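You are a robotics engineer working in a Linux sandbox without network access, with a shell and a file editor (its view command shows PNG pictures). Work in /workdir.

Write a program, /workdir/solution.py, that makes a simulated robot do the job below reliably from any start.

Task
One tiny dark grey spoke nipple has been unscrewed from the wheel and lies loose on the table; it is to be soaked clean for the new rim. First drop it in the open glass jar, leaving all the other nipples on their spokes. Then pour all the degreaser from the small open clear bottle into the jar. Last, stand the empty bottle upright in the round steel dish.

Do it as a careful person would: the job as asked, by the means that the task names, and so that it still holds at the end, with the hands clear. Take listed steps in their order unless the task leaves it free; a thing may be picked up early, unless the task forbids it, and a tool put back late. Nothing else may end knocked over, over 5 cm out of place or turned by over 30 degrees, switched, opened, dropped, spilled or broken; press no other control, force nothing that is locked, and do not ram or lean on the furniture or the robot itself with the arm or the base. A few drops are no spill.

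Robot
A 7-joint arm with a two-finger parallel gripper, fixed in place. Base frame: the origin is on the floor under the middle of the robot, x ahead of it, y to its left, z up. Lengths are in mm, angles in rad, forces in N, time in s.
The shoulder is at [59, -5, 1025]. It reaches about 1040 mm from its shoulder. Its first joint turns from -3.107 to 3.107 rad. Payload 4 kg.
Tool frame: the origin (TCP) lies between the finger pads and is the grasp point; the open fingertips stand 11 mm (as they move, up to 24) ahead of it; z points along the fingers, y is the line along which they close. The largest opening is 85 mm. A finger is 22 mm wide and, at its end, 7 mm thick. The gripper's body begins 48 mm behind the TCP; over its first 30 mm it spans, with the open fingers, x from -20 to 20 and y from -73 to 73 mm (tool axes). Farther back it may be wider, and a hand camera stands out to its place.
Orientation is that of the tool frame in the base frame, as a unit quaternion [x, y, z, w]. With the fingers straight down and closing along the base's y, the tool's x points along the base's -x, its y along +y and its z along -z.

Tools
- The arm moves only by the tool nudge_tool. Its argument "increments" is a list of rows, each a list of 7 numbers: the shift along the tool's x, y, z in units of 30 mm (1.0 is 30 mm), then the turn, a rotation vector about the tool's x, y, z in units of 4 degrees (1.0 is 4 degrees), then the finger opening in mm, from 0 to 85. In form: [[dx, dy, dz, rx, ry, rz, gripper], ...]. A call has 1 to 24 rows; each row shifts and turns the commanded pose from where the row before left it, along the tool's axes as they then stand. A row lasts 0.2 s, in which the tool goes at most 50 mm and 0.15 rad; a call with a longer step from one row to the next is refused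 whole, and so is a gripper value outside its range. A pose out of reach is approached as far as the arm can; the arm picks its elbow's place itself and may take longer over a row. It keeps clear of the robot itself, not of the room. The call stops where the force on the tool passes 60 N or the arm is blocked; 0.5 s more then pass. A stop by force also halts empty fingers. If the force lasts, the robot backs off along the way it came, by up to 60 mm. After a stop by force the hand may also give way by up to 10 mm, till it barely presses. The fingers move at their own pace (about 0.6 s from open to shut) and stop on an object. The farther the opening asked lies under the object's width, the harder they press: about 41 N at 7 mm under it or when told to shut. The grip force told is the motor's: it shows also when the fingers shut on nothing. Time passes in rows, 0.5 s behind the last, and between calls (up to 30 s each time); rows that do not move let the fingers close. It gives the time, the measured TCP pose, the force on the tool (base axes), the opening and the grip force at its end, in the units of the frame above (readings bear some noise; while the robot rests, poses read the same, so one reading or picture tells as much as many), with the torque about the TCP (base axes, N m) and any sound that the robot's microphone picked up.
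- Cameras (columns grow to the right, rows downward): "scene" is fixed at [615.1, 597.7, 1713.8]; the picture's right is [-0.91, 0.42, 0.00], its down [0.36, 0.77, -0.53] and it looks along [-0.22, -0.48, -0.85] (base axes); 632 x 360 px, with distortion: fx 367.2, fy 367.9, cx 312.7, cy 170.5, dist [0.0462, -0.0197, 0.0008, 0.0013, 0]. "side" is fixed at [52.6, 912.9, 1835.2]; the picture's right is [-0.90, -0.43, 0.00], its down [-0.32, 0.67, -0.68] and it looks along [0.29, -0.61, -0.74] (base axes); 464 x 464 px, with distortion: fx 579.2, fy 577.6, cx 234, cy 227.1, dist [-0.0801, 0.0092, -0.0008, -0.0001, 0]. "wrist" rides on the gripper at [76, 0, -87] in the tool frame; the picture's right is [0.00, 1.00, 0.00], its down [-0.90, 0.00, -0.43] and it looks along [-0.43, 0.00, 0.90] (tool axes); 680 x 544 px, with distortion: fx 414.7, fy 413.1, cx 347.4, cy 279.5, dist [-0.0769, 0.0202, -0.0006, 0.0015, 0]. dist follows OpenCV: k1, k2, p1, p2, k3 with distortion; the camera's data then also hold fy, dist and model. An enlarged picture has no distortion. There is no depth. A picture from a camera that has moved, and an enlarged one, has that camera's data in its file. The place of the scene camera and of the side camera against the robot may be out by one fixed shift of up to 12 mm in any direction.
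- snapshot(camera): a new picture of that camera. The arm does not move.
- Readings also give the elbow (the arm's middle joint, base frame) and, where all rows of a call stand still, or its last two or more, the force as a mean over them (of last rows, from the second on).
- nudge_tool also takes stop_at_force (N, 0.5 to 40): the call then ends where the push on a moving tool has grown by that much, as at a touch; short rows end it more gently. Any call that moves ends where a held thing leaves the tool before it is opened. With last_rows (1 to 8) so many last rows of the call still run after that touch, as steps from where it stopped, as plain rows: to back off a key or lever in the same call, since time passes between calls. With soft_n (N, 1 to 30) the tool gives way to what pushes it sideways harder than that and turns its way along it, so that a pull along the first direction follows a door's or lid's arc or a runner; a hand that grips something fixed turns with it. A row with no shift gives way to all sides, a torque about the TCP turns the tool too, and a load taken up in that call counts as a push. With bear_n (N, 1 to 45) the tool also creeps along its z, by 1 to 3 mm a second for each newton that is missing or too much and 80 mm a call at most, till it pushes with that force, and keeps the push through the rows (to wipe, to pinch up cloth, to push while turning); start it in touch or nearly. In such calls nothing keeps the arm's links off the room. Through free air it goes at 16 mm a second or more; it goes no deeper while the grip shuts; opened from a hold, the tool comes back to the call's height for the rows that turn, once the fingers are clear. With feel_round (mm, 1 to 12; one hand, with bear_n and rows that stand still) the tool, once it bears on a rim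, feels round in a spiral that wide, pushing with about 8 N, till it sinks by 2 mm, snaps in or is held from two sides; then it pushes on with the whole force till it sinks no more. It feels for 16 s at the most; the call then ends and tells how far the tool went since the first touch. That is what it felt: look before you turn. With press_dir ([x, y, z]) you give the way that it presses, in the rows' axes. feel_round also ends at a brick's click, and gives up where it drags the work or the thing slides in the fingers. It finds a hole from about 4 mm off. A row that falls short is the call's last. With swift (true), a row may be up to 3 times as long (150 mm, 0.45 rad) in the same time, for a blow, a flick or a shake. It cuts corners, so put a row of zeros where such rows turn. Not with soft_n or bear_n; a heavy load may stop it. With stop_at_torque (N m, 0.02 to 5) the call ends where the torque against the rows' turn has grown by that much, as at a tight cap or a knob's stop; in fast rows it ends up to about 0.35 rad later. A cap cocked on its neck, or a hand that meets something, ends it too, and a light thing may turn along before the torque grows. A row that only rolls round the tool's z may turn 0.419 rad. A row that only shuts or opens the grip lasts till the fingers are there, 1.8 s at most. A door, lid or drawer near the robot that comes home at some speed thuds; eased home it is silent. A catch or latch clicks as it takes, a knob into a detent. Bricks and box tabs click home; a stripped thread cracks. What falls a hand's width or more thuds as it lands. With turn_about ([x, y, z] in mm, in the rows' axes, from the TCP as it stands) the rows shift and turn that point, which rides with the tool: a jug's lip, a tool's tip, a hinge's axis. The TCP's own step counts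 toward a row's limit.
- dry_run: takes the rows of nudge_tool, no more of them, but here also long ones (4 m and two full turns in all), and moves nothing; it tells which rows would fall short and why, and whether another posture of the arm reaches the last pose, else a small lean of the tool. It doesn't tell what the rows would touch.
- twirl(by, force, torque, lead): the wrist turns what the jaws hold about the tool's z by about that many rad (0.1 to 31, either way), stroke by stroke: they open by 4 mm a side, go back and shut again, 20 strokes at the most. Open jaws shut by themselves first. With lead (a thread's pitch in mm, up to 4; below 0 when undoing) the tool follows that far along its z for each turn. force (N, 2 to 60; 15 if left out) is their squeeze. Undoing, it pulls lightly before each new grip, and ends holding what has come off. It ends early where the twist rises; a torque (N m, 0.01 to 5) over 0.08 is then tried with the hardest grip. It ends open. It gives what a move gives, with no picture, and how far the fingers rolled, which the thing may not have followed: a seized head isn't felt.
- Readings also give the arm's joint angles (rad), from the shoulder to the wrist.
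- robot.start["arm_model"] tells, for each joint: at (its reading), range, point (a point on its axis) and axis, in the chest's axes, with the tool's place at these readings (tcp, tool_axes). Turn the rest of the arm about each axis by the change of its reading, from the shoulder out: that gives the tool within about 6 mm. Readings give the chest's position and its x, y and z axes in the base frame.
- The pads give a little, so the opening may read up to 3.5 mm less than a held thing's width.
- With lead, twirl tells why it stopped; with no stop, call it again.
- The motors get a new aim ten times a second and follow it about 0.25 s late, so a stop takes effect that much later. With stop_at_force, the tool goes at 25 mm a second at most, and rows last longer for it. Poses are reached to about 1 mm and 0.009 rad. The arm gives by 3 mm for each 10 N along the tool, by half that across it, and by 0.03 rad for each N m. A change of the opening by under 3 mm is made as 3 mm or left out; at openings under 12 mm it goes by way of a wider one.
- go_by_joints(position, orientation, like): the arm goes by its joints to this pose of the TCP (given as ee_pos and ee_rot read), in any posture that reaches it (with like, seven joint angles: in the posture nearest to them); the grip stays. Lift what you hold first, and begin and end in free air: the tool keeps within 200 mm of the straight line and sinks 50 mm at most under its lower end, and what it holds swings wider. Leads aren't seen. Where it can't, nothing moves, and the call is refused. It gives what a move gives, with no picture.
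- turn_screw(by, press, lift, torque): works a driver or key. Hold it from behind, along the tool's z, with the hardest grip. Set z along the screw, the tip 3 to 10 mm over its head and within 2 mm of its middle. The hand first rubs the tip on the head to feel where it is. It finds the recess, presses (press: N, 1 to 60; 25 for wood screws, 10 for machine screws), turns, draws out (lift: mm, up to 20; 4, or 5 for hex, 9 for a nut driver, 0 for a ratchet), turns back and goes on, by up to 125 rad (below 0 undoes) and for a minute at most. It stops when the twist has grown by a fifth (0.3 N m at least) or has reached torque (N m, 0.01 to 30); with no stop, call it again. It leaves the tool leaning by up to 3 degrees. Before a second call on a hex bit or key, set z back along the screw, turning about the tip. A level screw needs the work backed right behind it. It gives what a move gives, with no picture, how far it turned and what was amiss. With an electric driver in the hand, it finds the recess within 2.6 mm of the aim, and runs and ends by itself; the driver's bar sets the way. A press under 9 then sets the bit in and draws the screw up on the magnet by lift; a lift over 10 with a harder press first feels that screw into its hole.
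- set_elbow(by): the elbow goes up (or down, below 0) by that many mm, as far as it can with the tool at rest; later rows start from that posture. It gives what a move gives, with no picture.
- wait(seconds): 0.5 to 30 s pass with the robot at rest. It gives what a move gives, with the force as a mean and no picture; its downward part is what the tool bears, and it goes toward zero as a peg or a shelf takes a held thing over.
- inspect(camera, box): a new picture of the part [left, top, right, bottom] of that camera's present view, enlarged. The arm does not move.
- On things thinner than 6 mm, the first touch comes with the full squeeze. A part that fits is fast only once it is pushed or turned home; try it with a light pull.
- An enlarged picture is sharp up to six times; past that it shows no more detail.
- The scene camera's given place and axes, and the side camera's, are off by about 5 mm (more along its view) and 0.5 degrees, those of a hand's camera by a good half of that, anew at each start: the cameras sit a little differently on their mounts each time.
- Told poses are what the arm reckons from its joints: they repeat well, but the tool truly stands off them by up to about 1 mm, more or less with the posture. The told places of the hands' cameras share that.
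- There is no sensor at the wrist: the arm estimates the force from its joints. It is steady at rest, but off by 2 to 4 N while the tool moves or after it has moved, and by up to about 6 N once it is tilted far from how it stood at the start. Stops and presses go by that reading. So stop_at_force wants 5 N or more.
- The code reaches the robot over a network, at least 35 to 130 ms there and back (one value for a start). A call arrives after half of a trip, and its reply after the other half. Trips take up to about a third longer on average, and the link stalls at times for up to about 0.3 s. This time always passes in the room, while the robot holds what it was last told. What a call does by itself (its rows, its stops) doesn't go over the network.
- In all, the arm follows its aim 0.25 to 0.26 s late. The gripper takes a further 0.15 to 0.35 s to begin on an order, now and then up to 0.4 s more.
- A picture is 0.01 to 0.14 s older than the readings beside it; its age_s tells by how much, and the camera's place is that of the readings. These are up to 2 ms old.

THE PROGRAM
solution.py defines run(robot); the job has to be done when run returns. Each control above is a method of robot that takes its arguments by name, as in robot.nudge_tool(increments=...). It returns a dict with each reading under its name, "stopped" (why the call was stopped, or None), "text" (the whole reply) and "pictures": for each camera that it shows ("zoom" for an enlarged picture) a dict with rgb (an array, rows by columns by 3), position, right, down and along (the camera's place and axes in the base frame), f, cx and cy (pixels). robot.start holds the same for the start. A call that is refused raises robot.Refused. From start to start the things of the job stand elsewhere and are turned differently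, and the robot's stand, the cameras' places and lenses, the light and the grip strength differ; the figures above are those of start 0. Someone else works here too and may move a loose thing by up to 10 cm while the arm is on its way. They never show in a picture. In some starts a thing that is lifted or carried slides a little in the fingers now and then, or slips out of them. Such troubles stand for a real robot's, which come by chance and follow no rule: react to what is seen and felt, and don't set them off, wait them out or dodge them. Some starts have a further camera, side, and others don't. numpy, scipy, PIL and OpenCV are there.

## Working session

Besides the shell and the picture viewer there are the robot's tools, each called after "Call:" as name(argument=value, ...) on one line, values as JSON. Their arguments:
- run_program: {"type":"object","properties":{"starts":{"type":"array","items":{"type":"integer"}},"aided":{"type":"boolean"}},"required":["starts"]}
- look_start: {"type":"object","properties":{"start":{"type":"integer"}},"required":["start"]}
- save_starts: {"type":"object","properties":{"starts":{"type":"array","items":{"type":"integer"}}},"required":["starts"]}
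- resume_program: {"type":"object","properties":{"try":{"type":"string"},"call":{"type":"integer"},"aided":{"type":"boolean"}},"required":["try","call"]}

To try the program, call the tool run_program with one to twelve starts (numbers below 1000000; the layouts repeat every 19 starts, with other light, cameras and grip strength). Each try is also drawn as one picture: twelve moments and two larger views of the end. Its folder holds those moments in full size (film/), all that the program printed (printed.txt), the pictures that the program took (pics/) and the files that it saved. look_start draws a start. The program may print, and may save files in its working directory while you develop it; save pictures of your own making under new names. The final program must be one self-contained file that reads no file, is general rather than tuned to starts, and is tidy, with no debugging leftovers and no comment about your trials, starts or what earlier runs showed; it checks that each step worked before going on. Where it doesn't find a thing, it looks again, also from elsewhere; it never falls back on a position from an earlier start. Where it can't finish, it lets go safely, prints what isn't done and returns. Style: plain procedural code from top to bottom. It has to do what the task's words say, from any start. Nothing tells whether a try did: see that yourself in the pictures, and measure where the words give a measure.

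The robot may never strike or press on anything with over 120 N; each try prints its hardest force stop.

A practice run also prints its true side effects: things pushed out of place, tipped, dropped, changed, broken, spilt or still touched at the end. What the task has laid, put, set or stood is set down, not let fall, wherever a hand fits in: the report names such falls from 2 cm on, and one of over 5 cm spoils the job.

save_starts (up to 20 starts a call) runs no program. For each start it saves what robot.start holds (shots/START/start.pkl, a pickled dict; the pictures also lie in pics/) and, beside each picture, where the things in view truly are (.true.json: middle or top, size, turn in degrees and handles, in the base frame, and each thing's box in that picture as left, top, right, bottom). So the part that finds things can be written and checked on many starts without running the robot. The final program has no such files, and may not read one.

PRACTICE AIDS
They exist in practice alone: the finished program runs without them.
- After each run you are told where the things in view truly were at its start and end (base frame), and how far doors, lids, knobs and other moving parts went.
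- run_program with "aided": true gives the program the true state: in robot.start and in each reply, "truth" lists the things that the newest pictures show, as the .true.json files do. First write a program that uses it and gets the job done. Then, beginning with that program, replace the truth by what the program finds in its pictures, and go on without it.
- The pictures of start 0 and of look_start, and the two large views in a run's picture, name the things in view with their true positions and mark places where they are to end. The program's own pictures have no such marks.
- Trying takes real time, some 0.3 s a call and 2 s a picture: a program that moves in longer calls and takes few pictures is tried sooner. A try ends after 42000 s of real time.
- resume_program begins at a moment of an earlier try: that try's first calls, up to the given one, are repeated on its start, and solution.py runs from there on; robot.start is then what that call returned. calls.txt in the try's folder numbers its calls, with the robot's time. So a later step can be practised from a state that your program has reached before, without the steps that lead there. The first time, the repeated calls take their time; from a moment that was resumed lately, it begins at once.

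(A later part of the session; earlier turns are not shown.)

View /tmp/a.png

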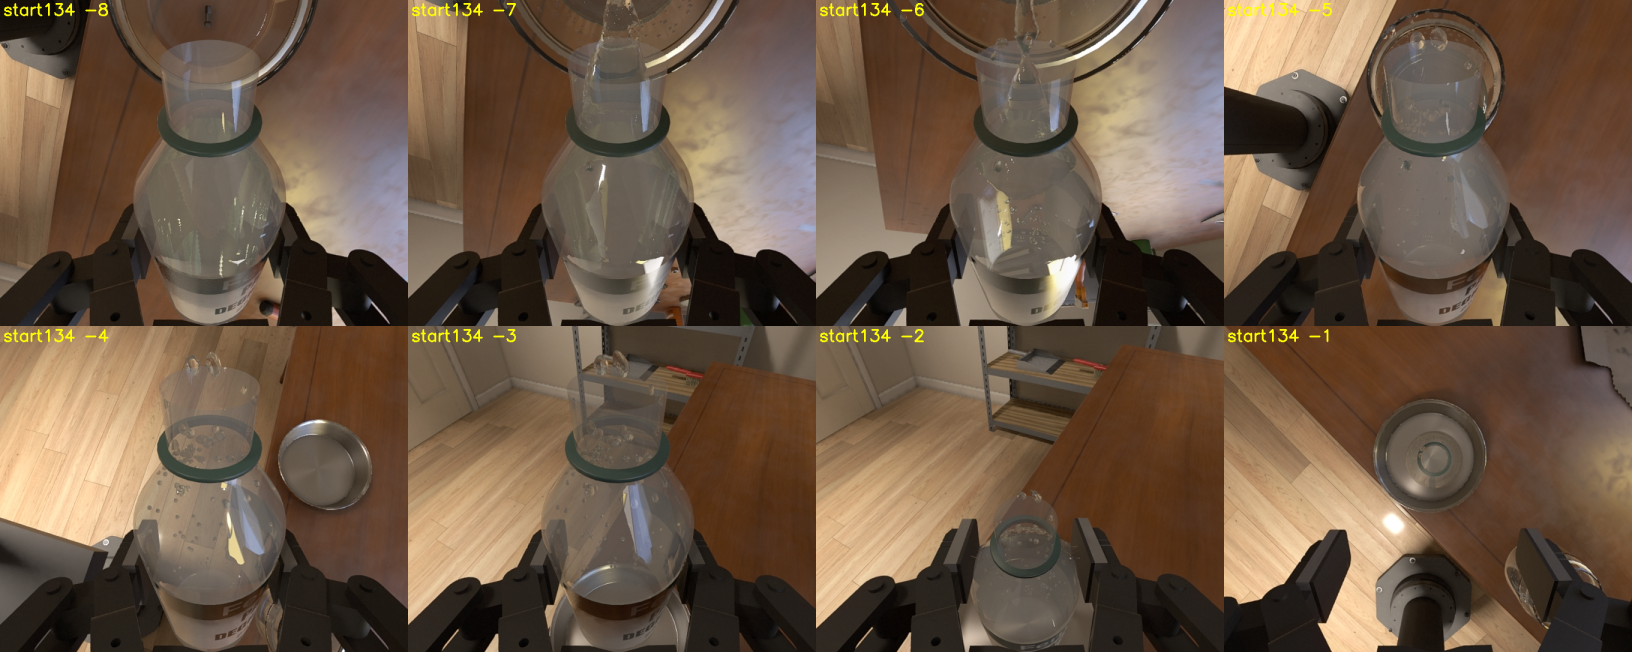

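View /workdir/runs/028_start134/film.png

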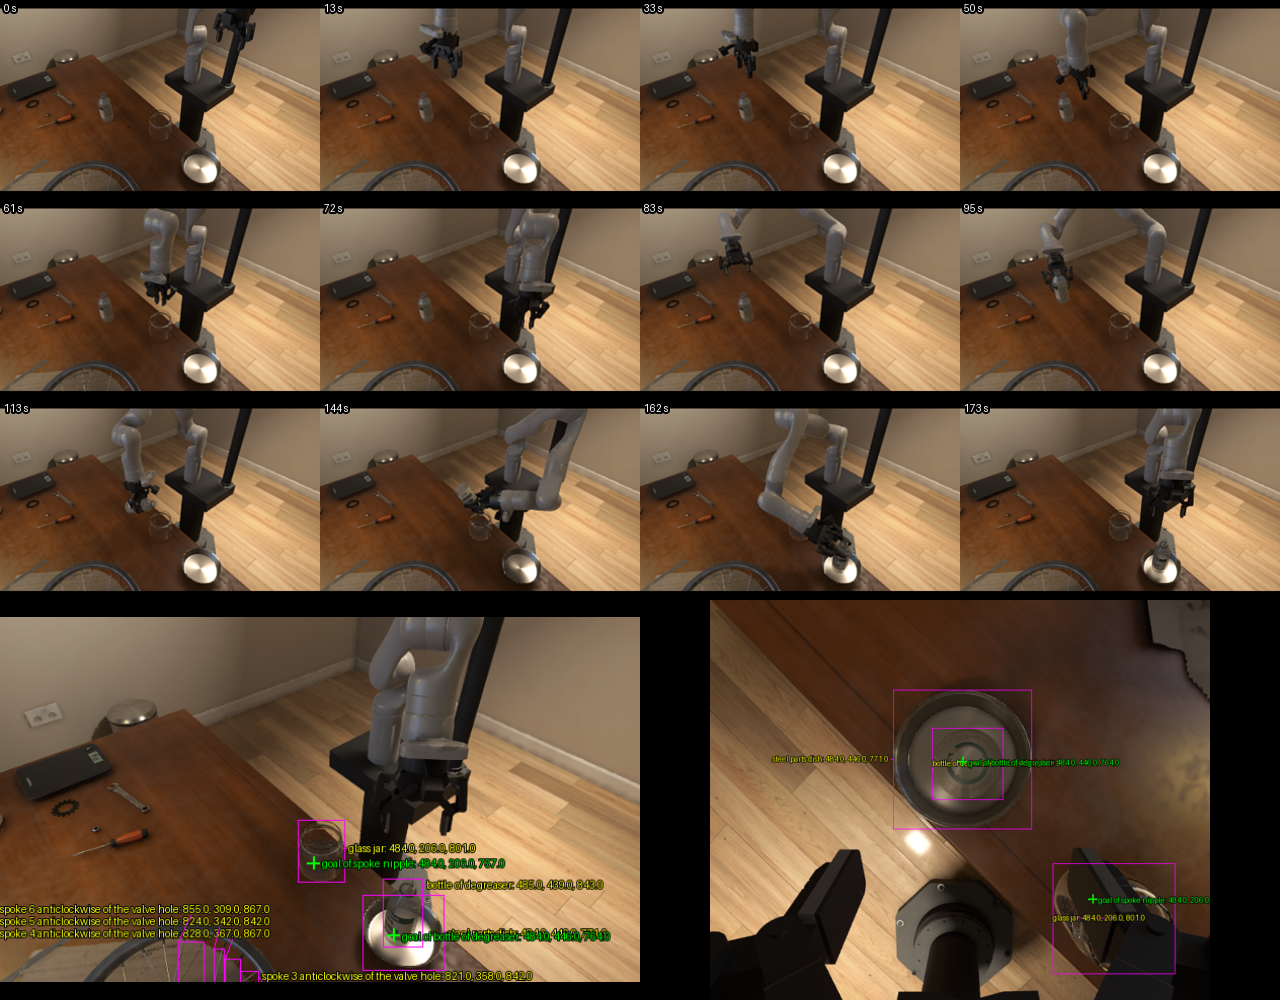

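View /tmp/b.png

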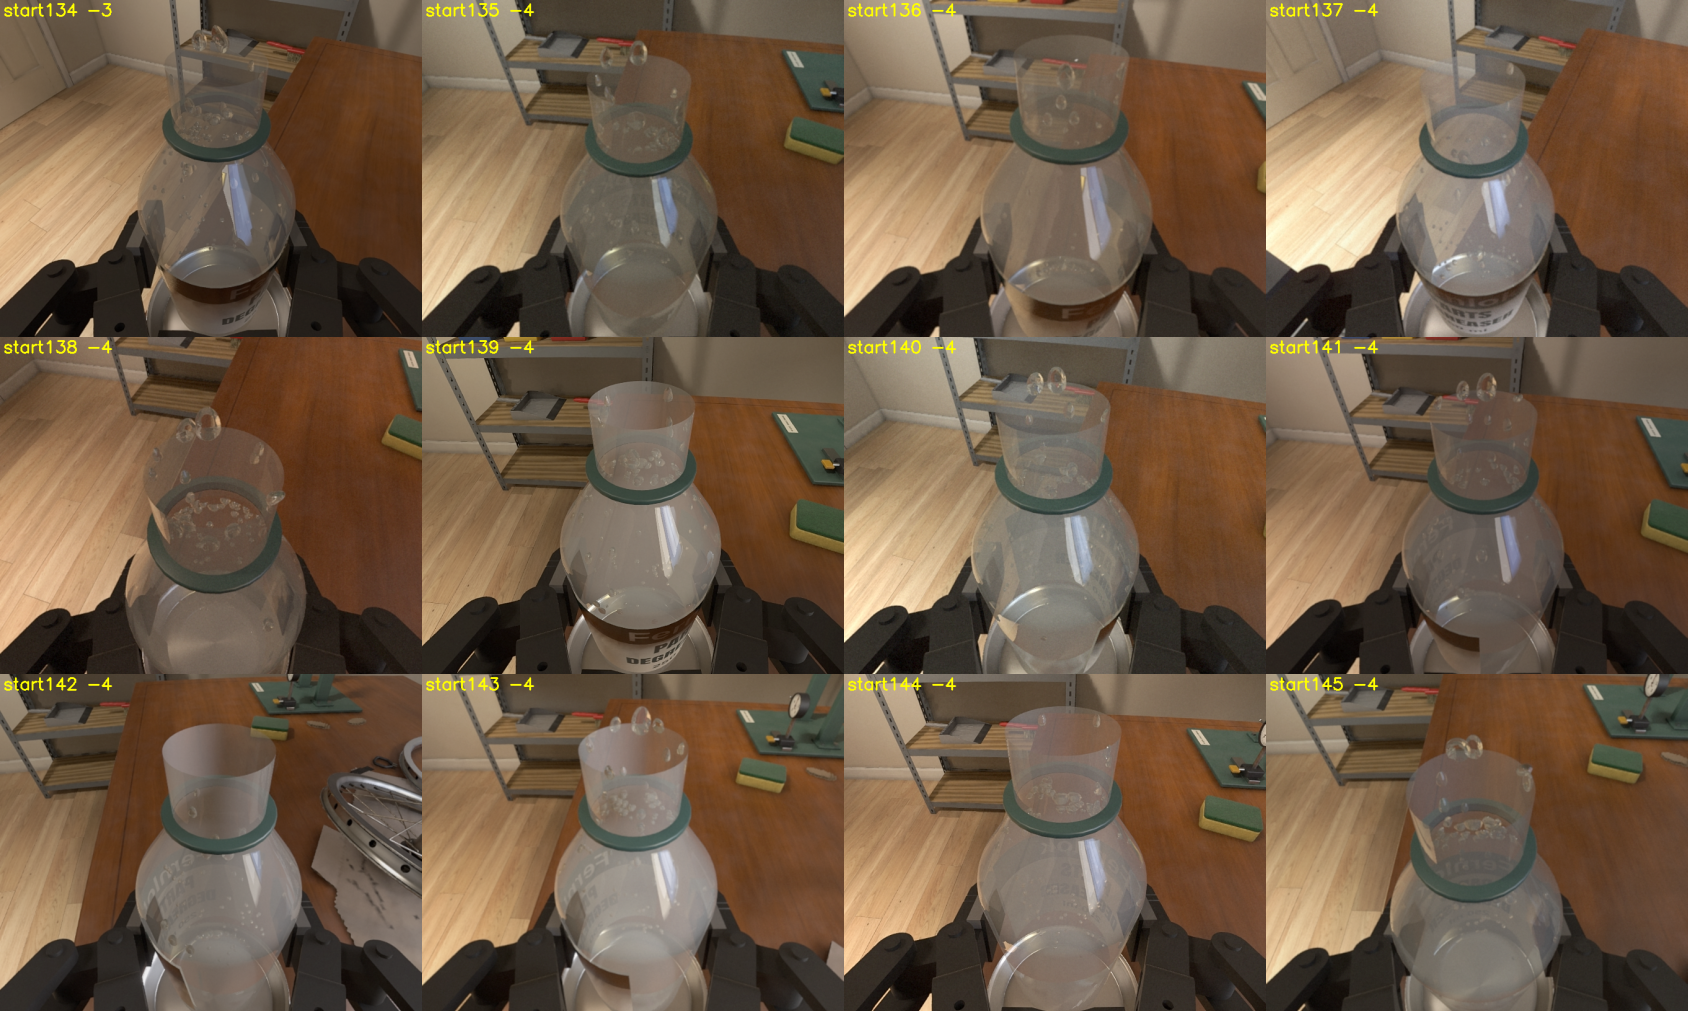

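View /tmp/a.png

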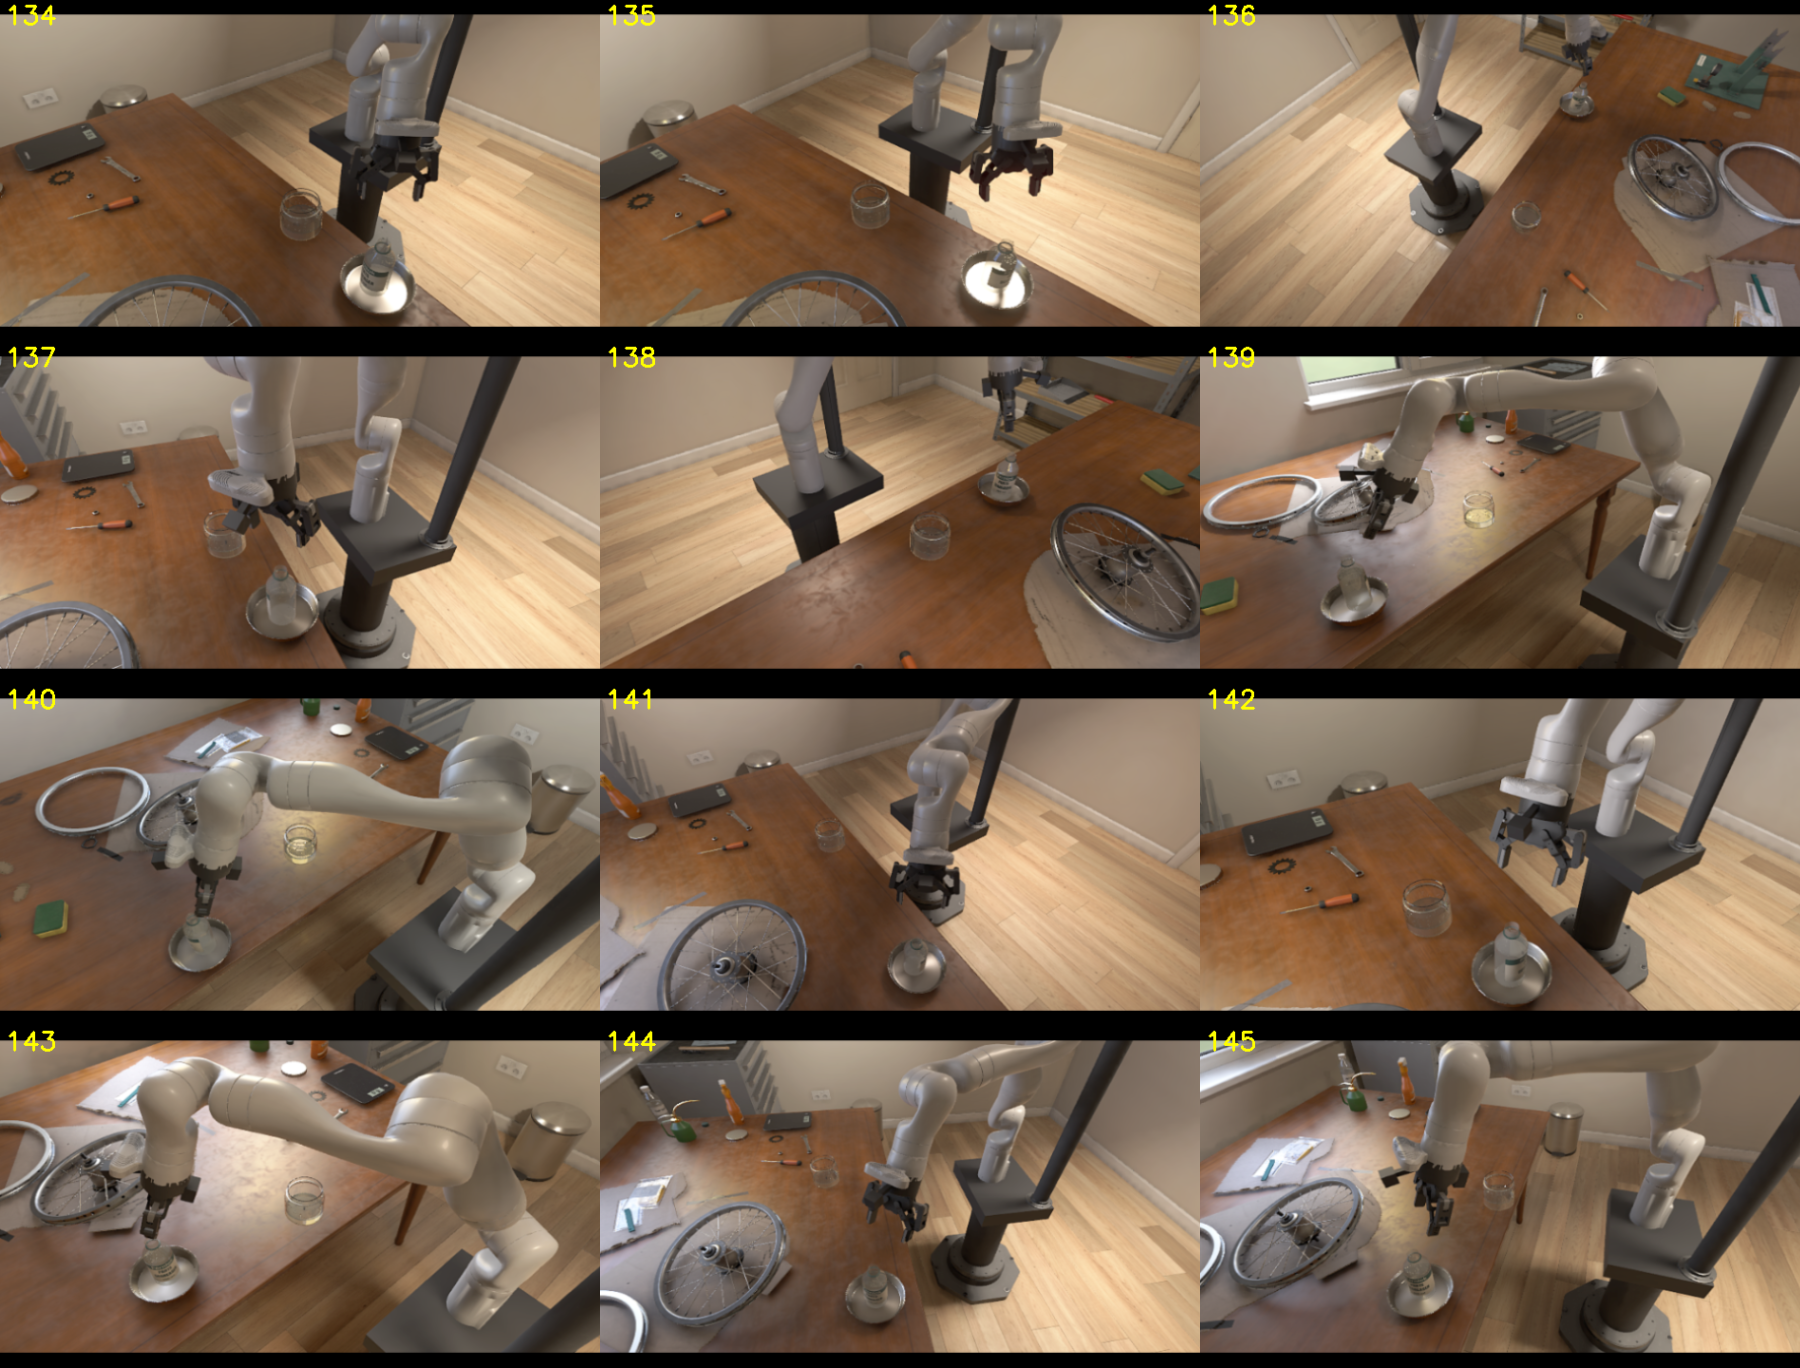

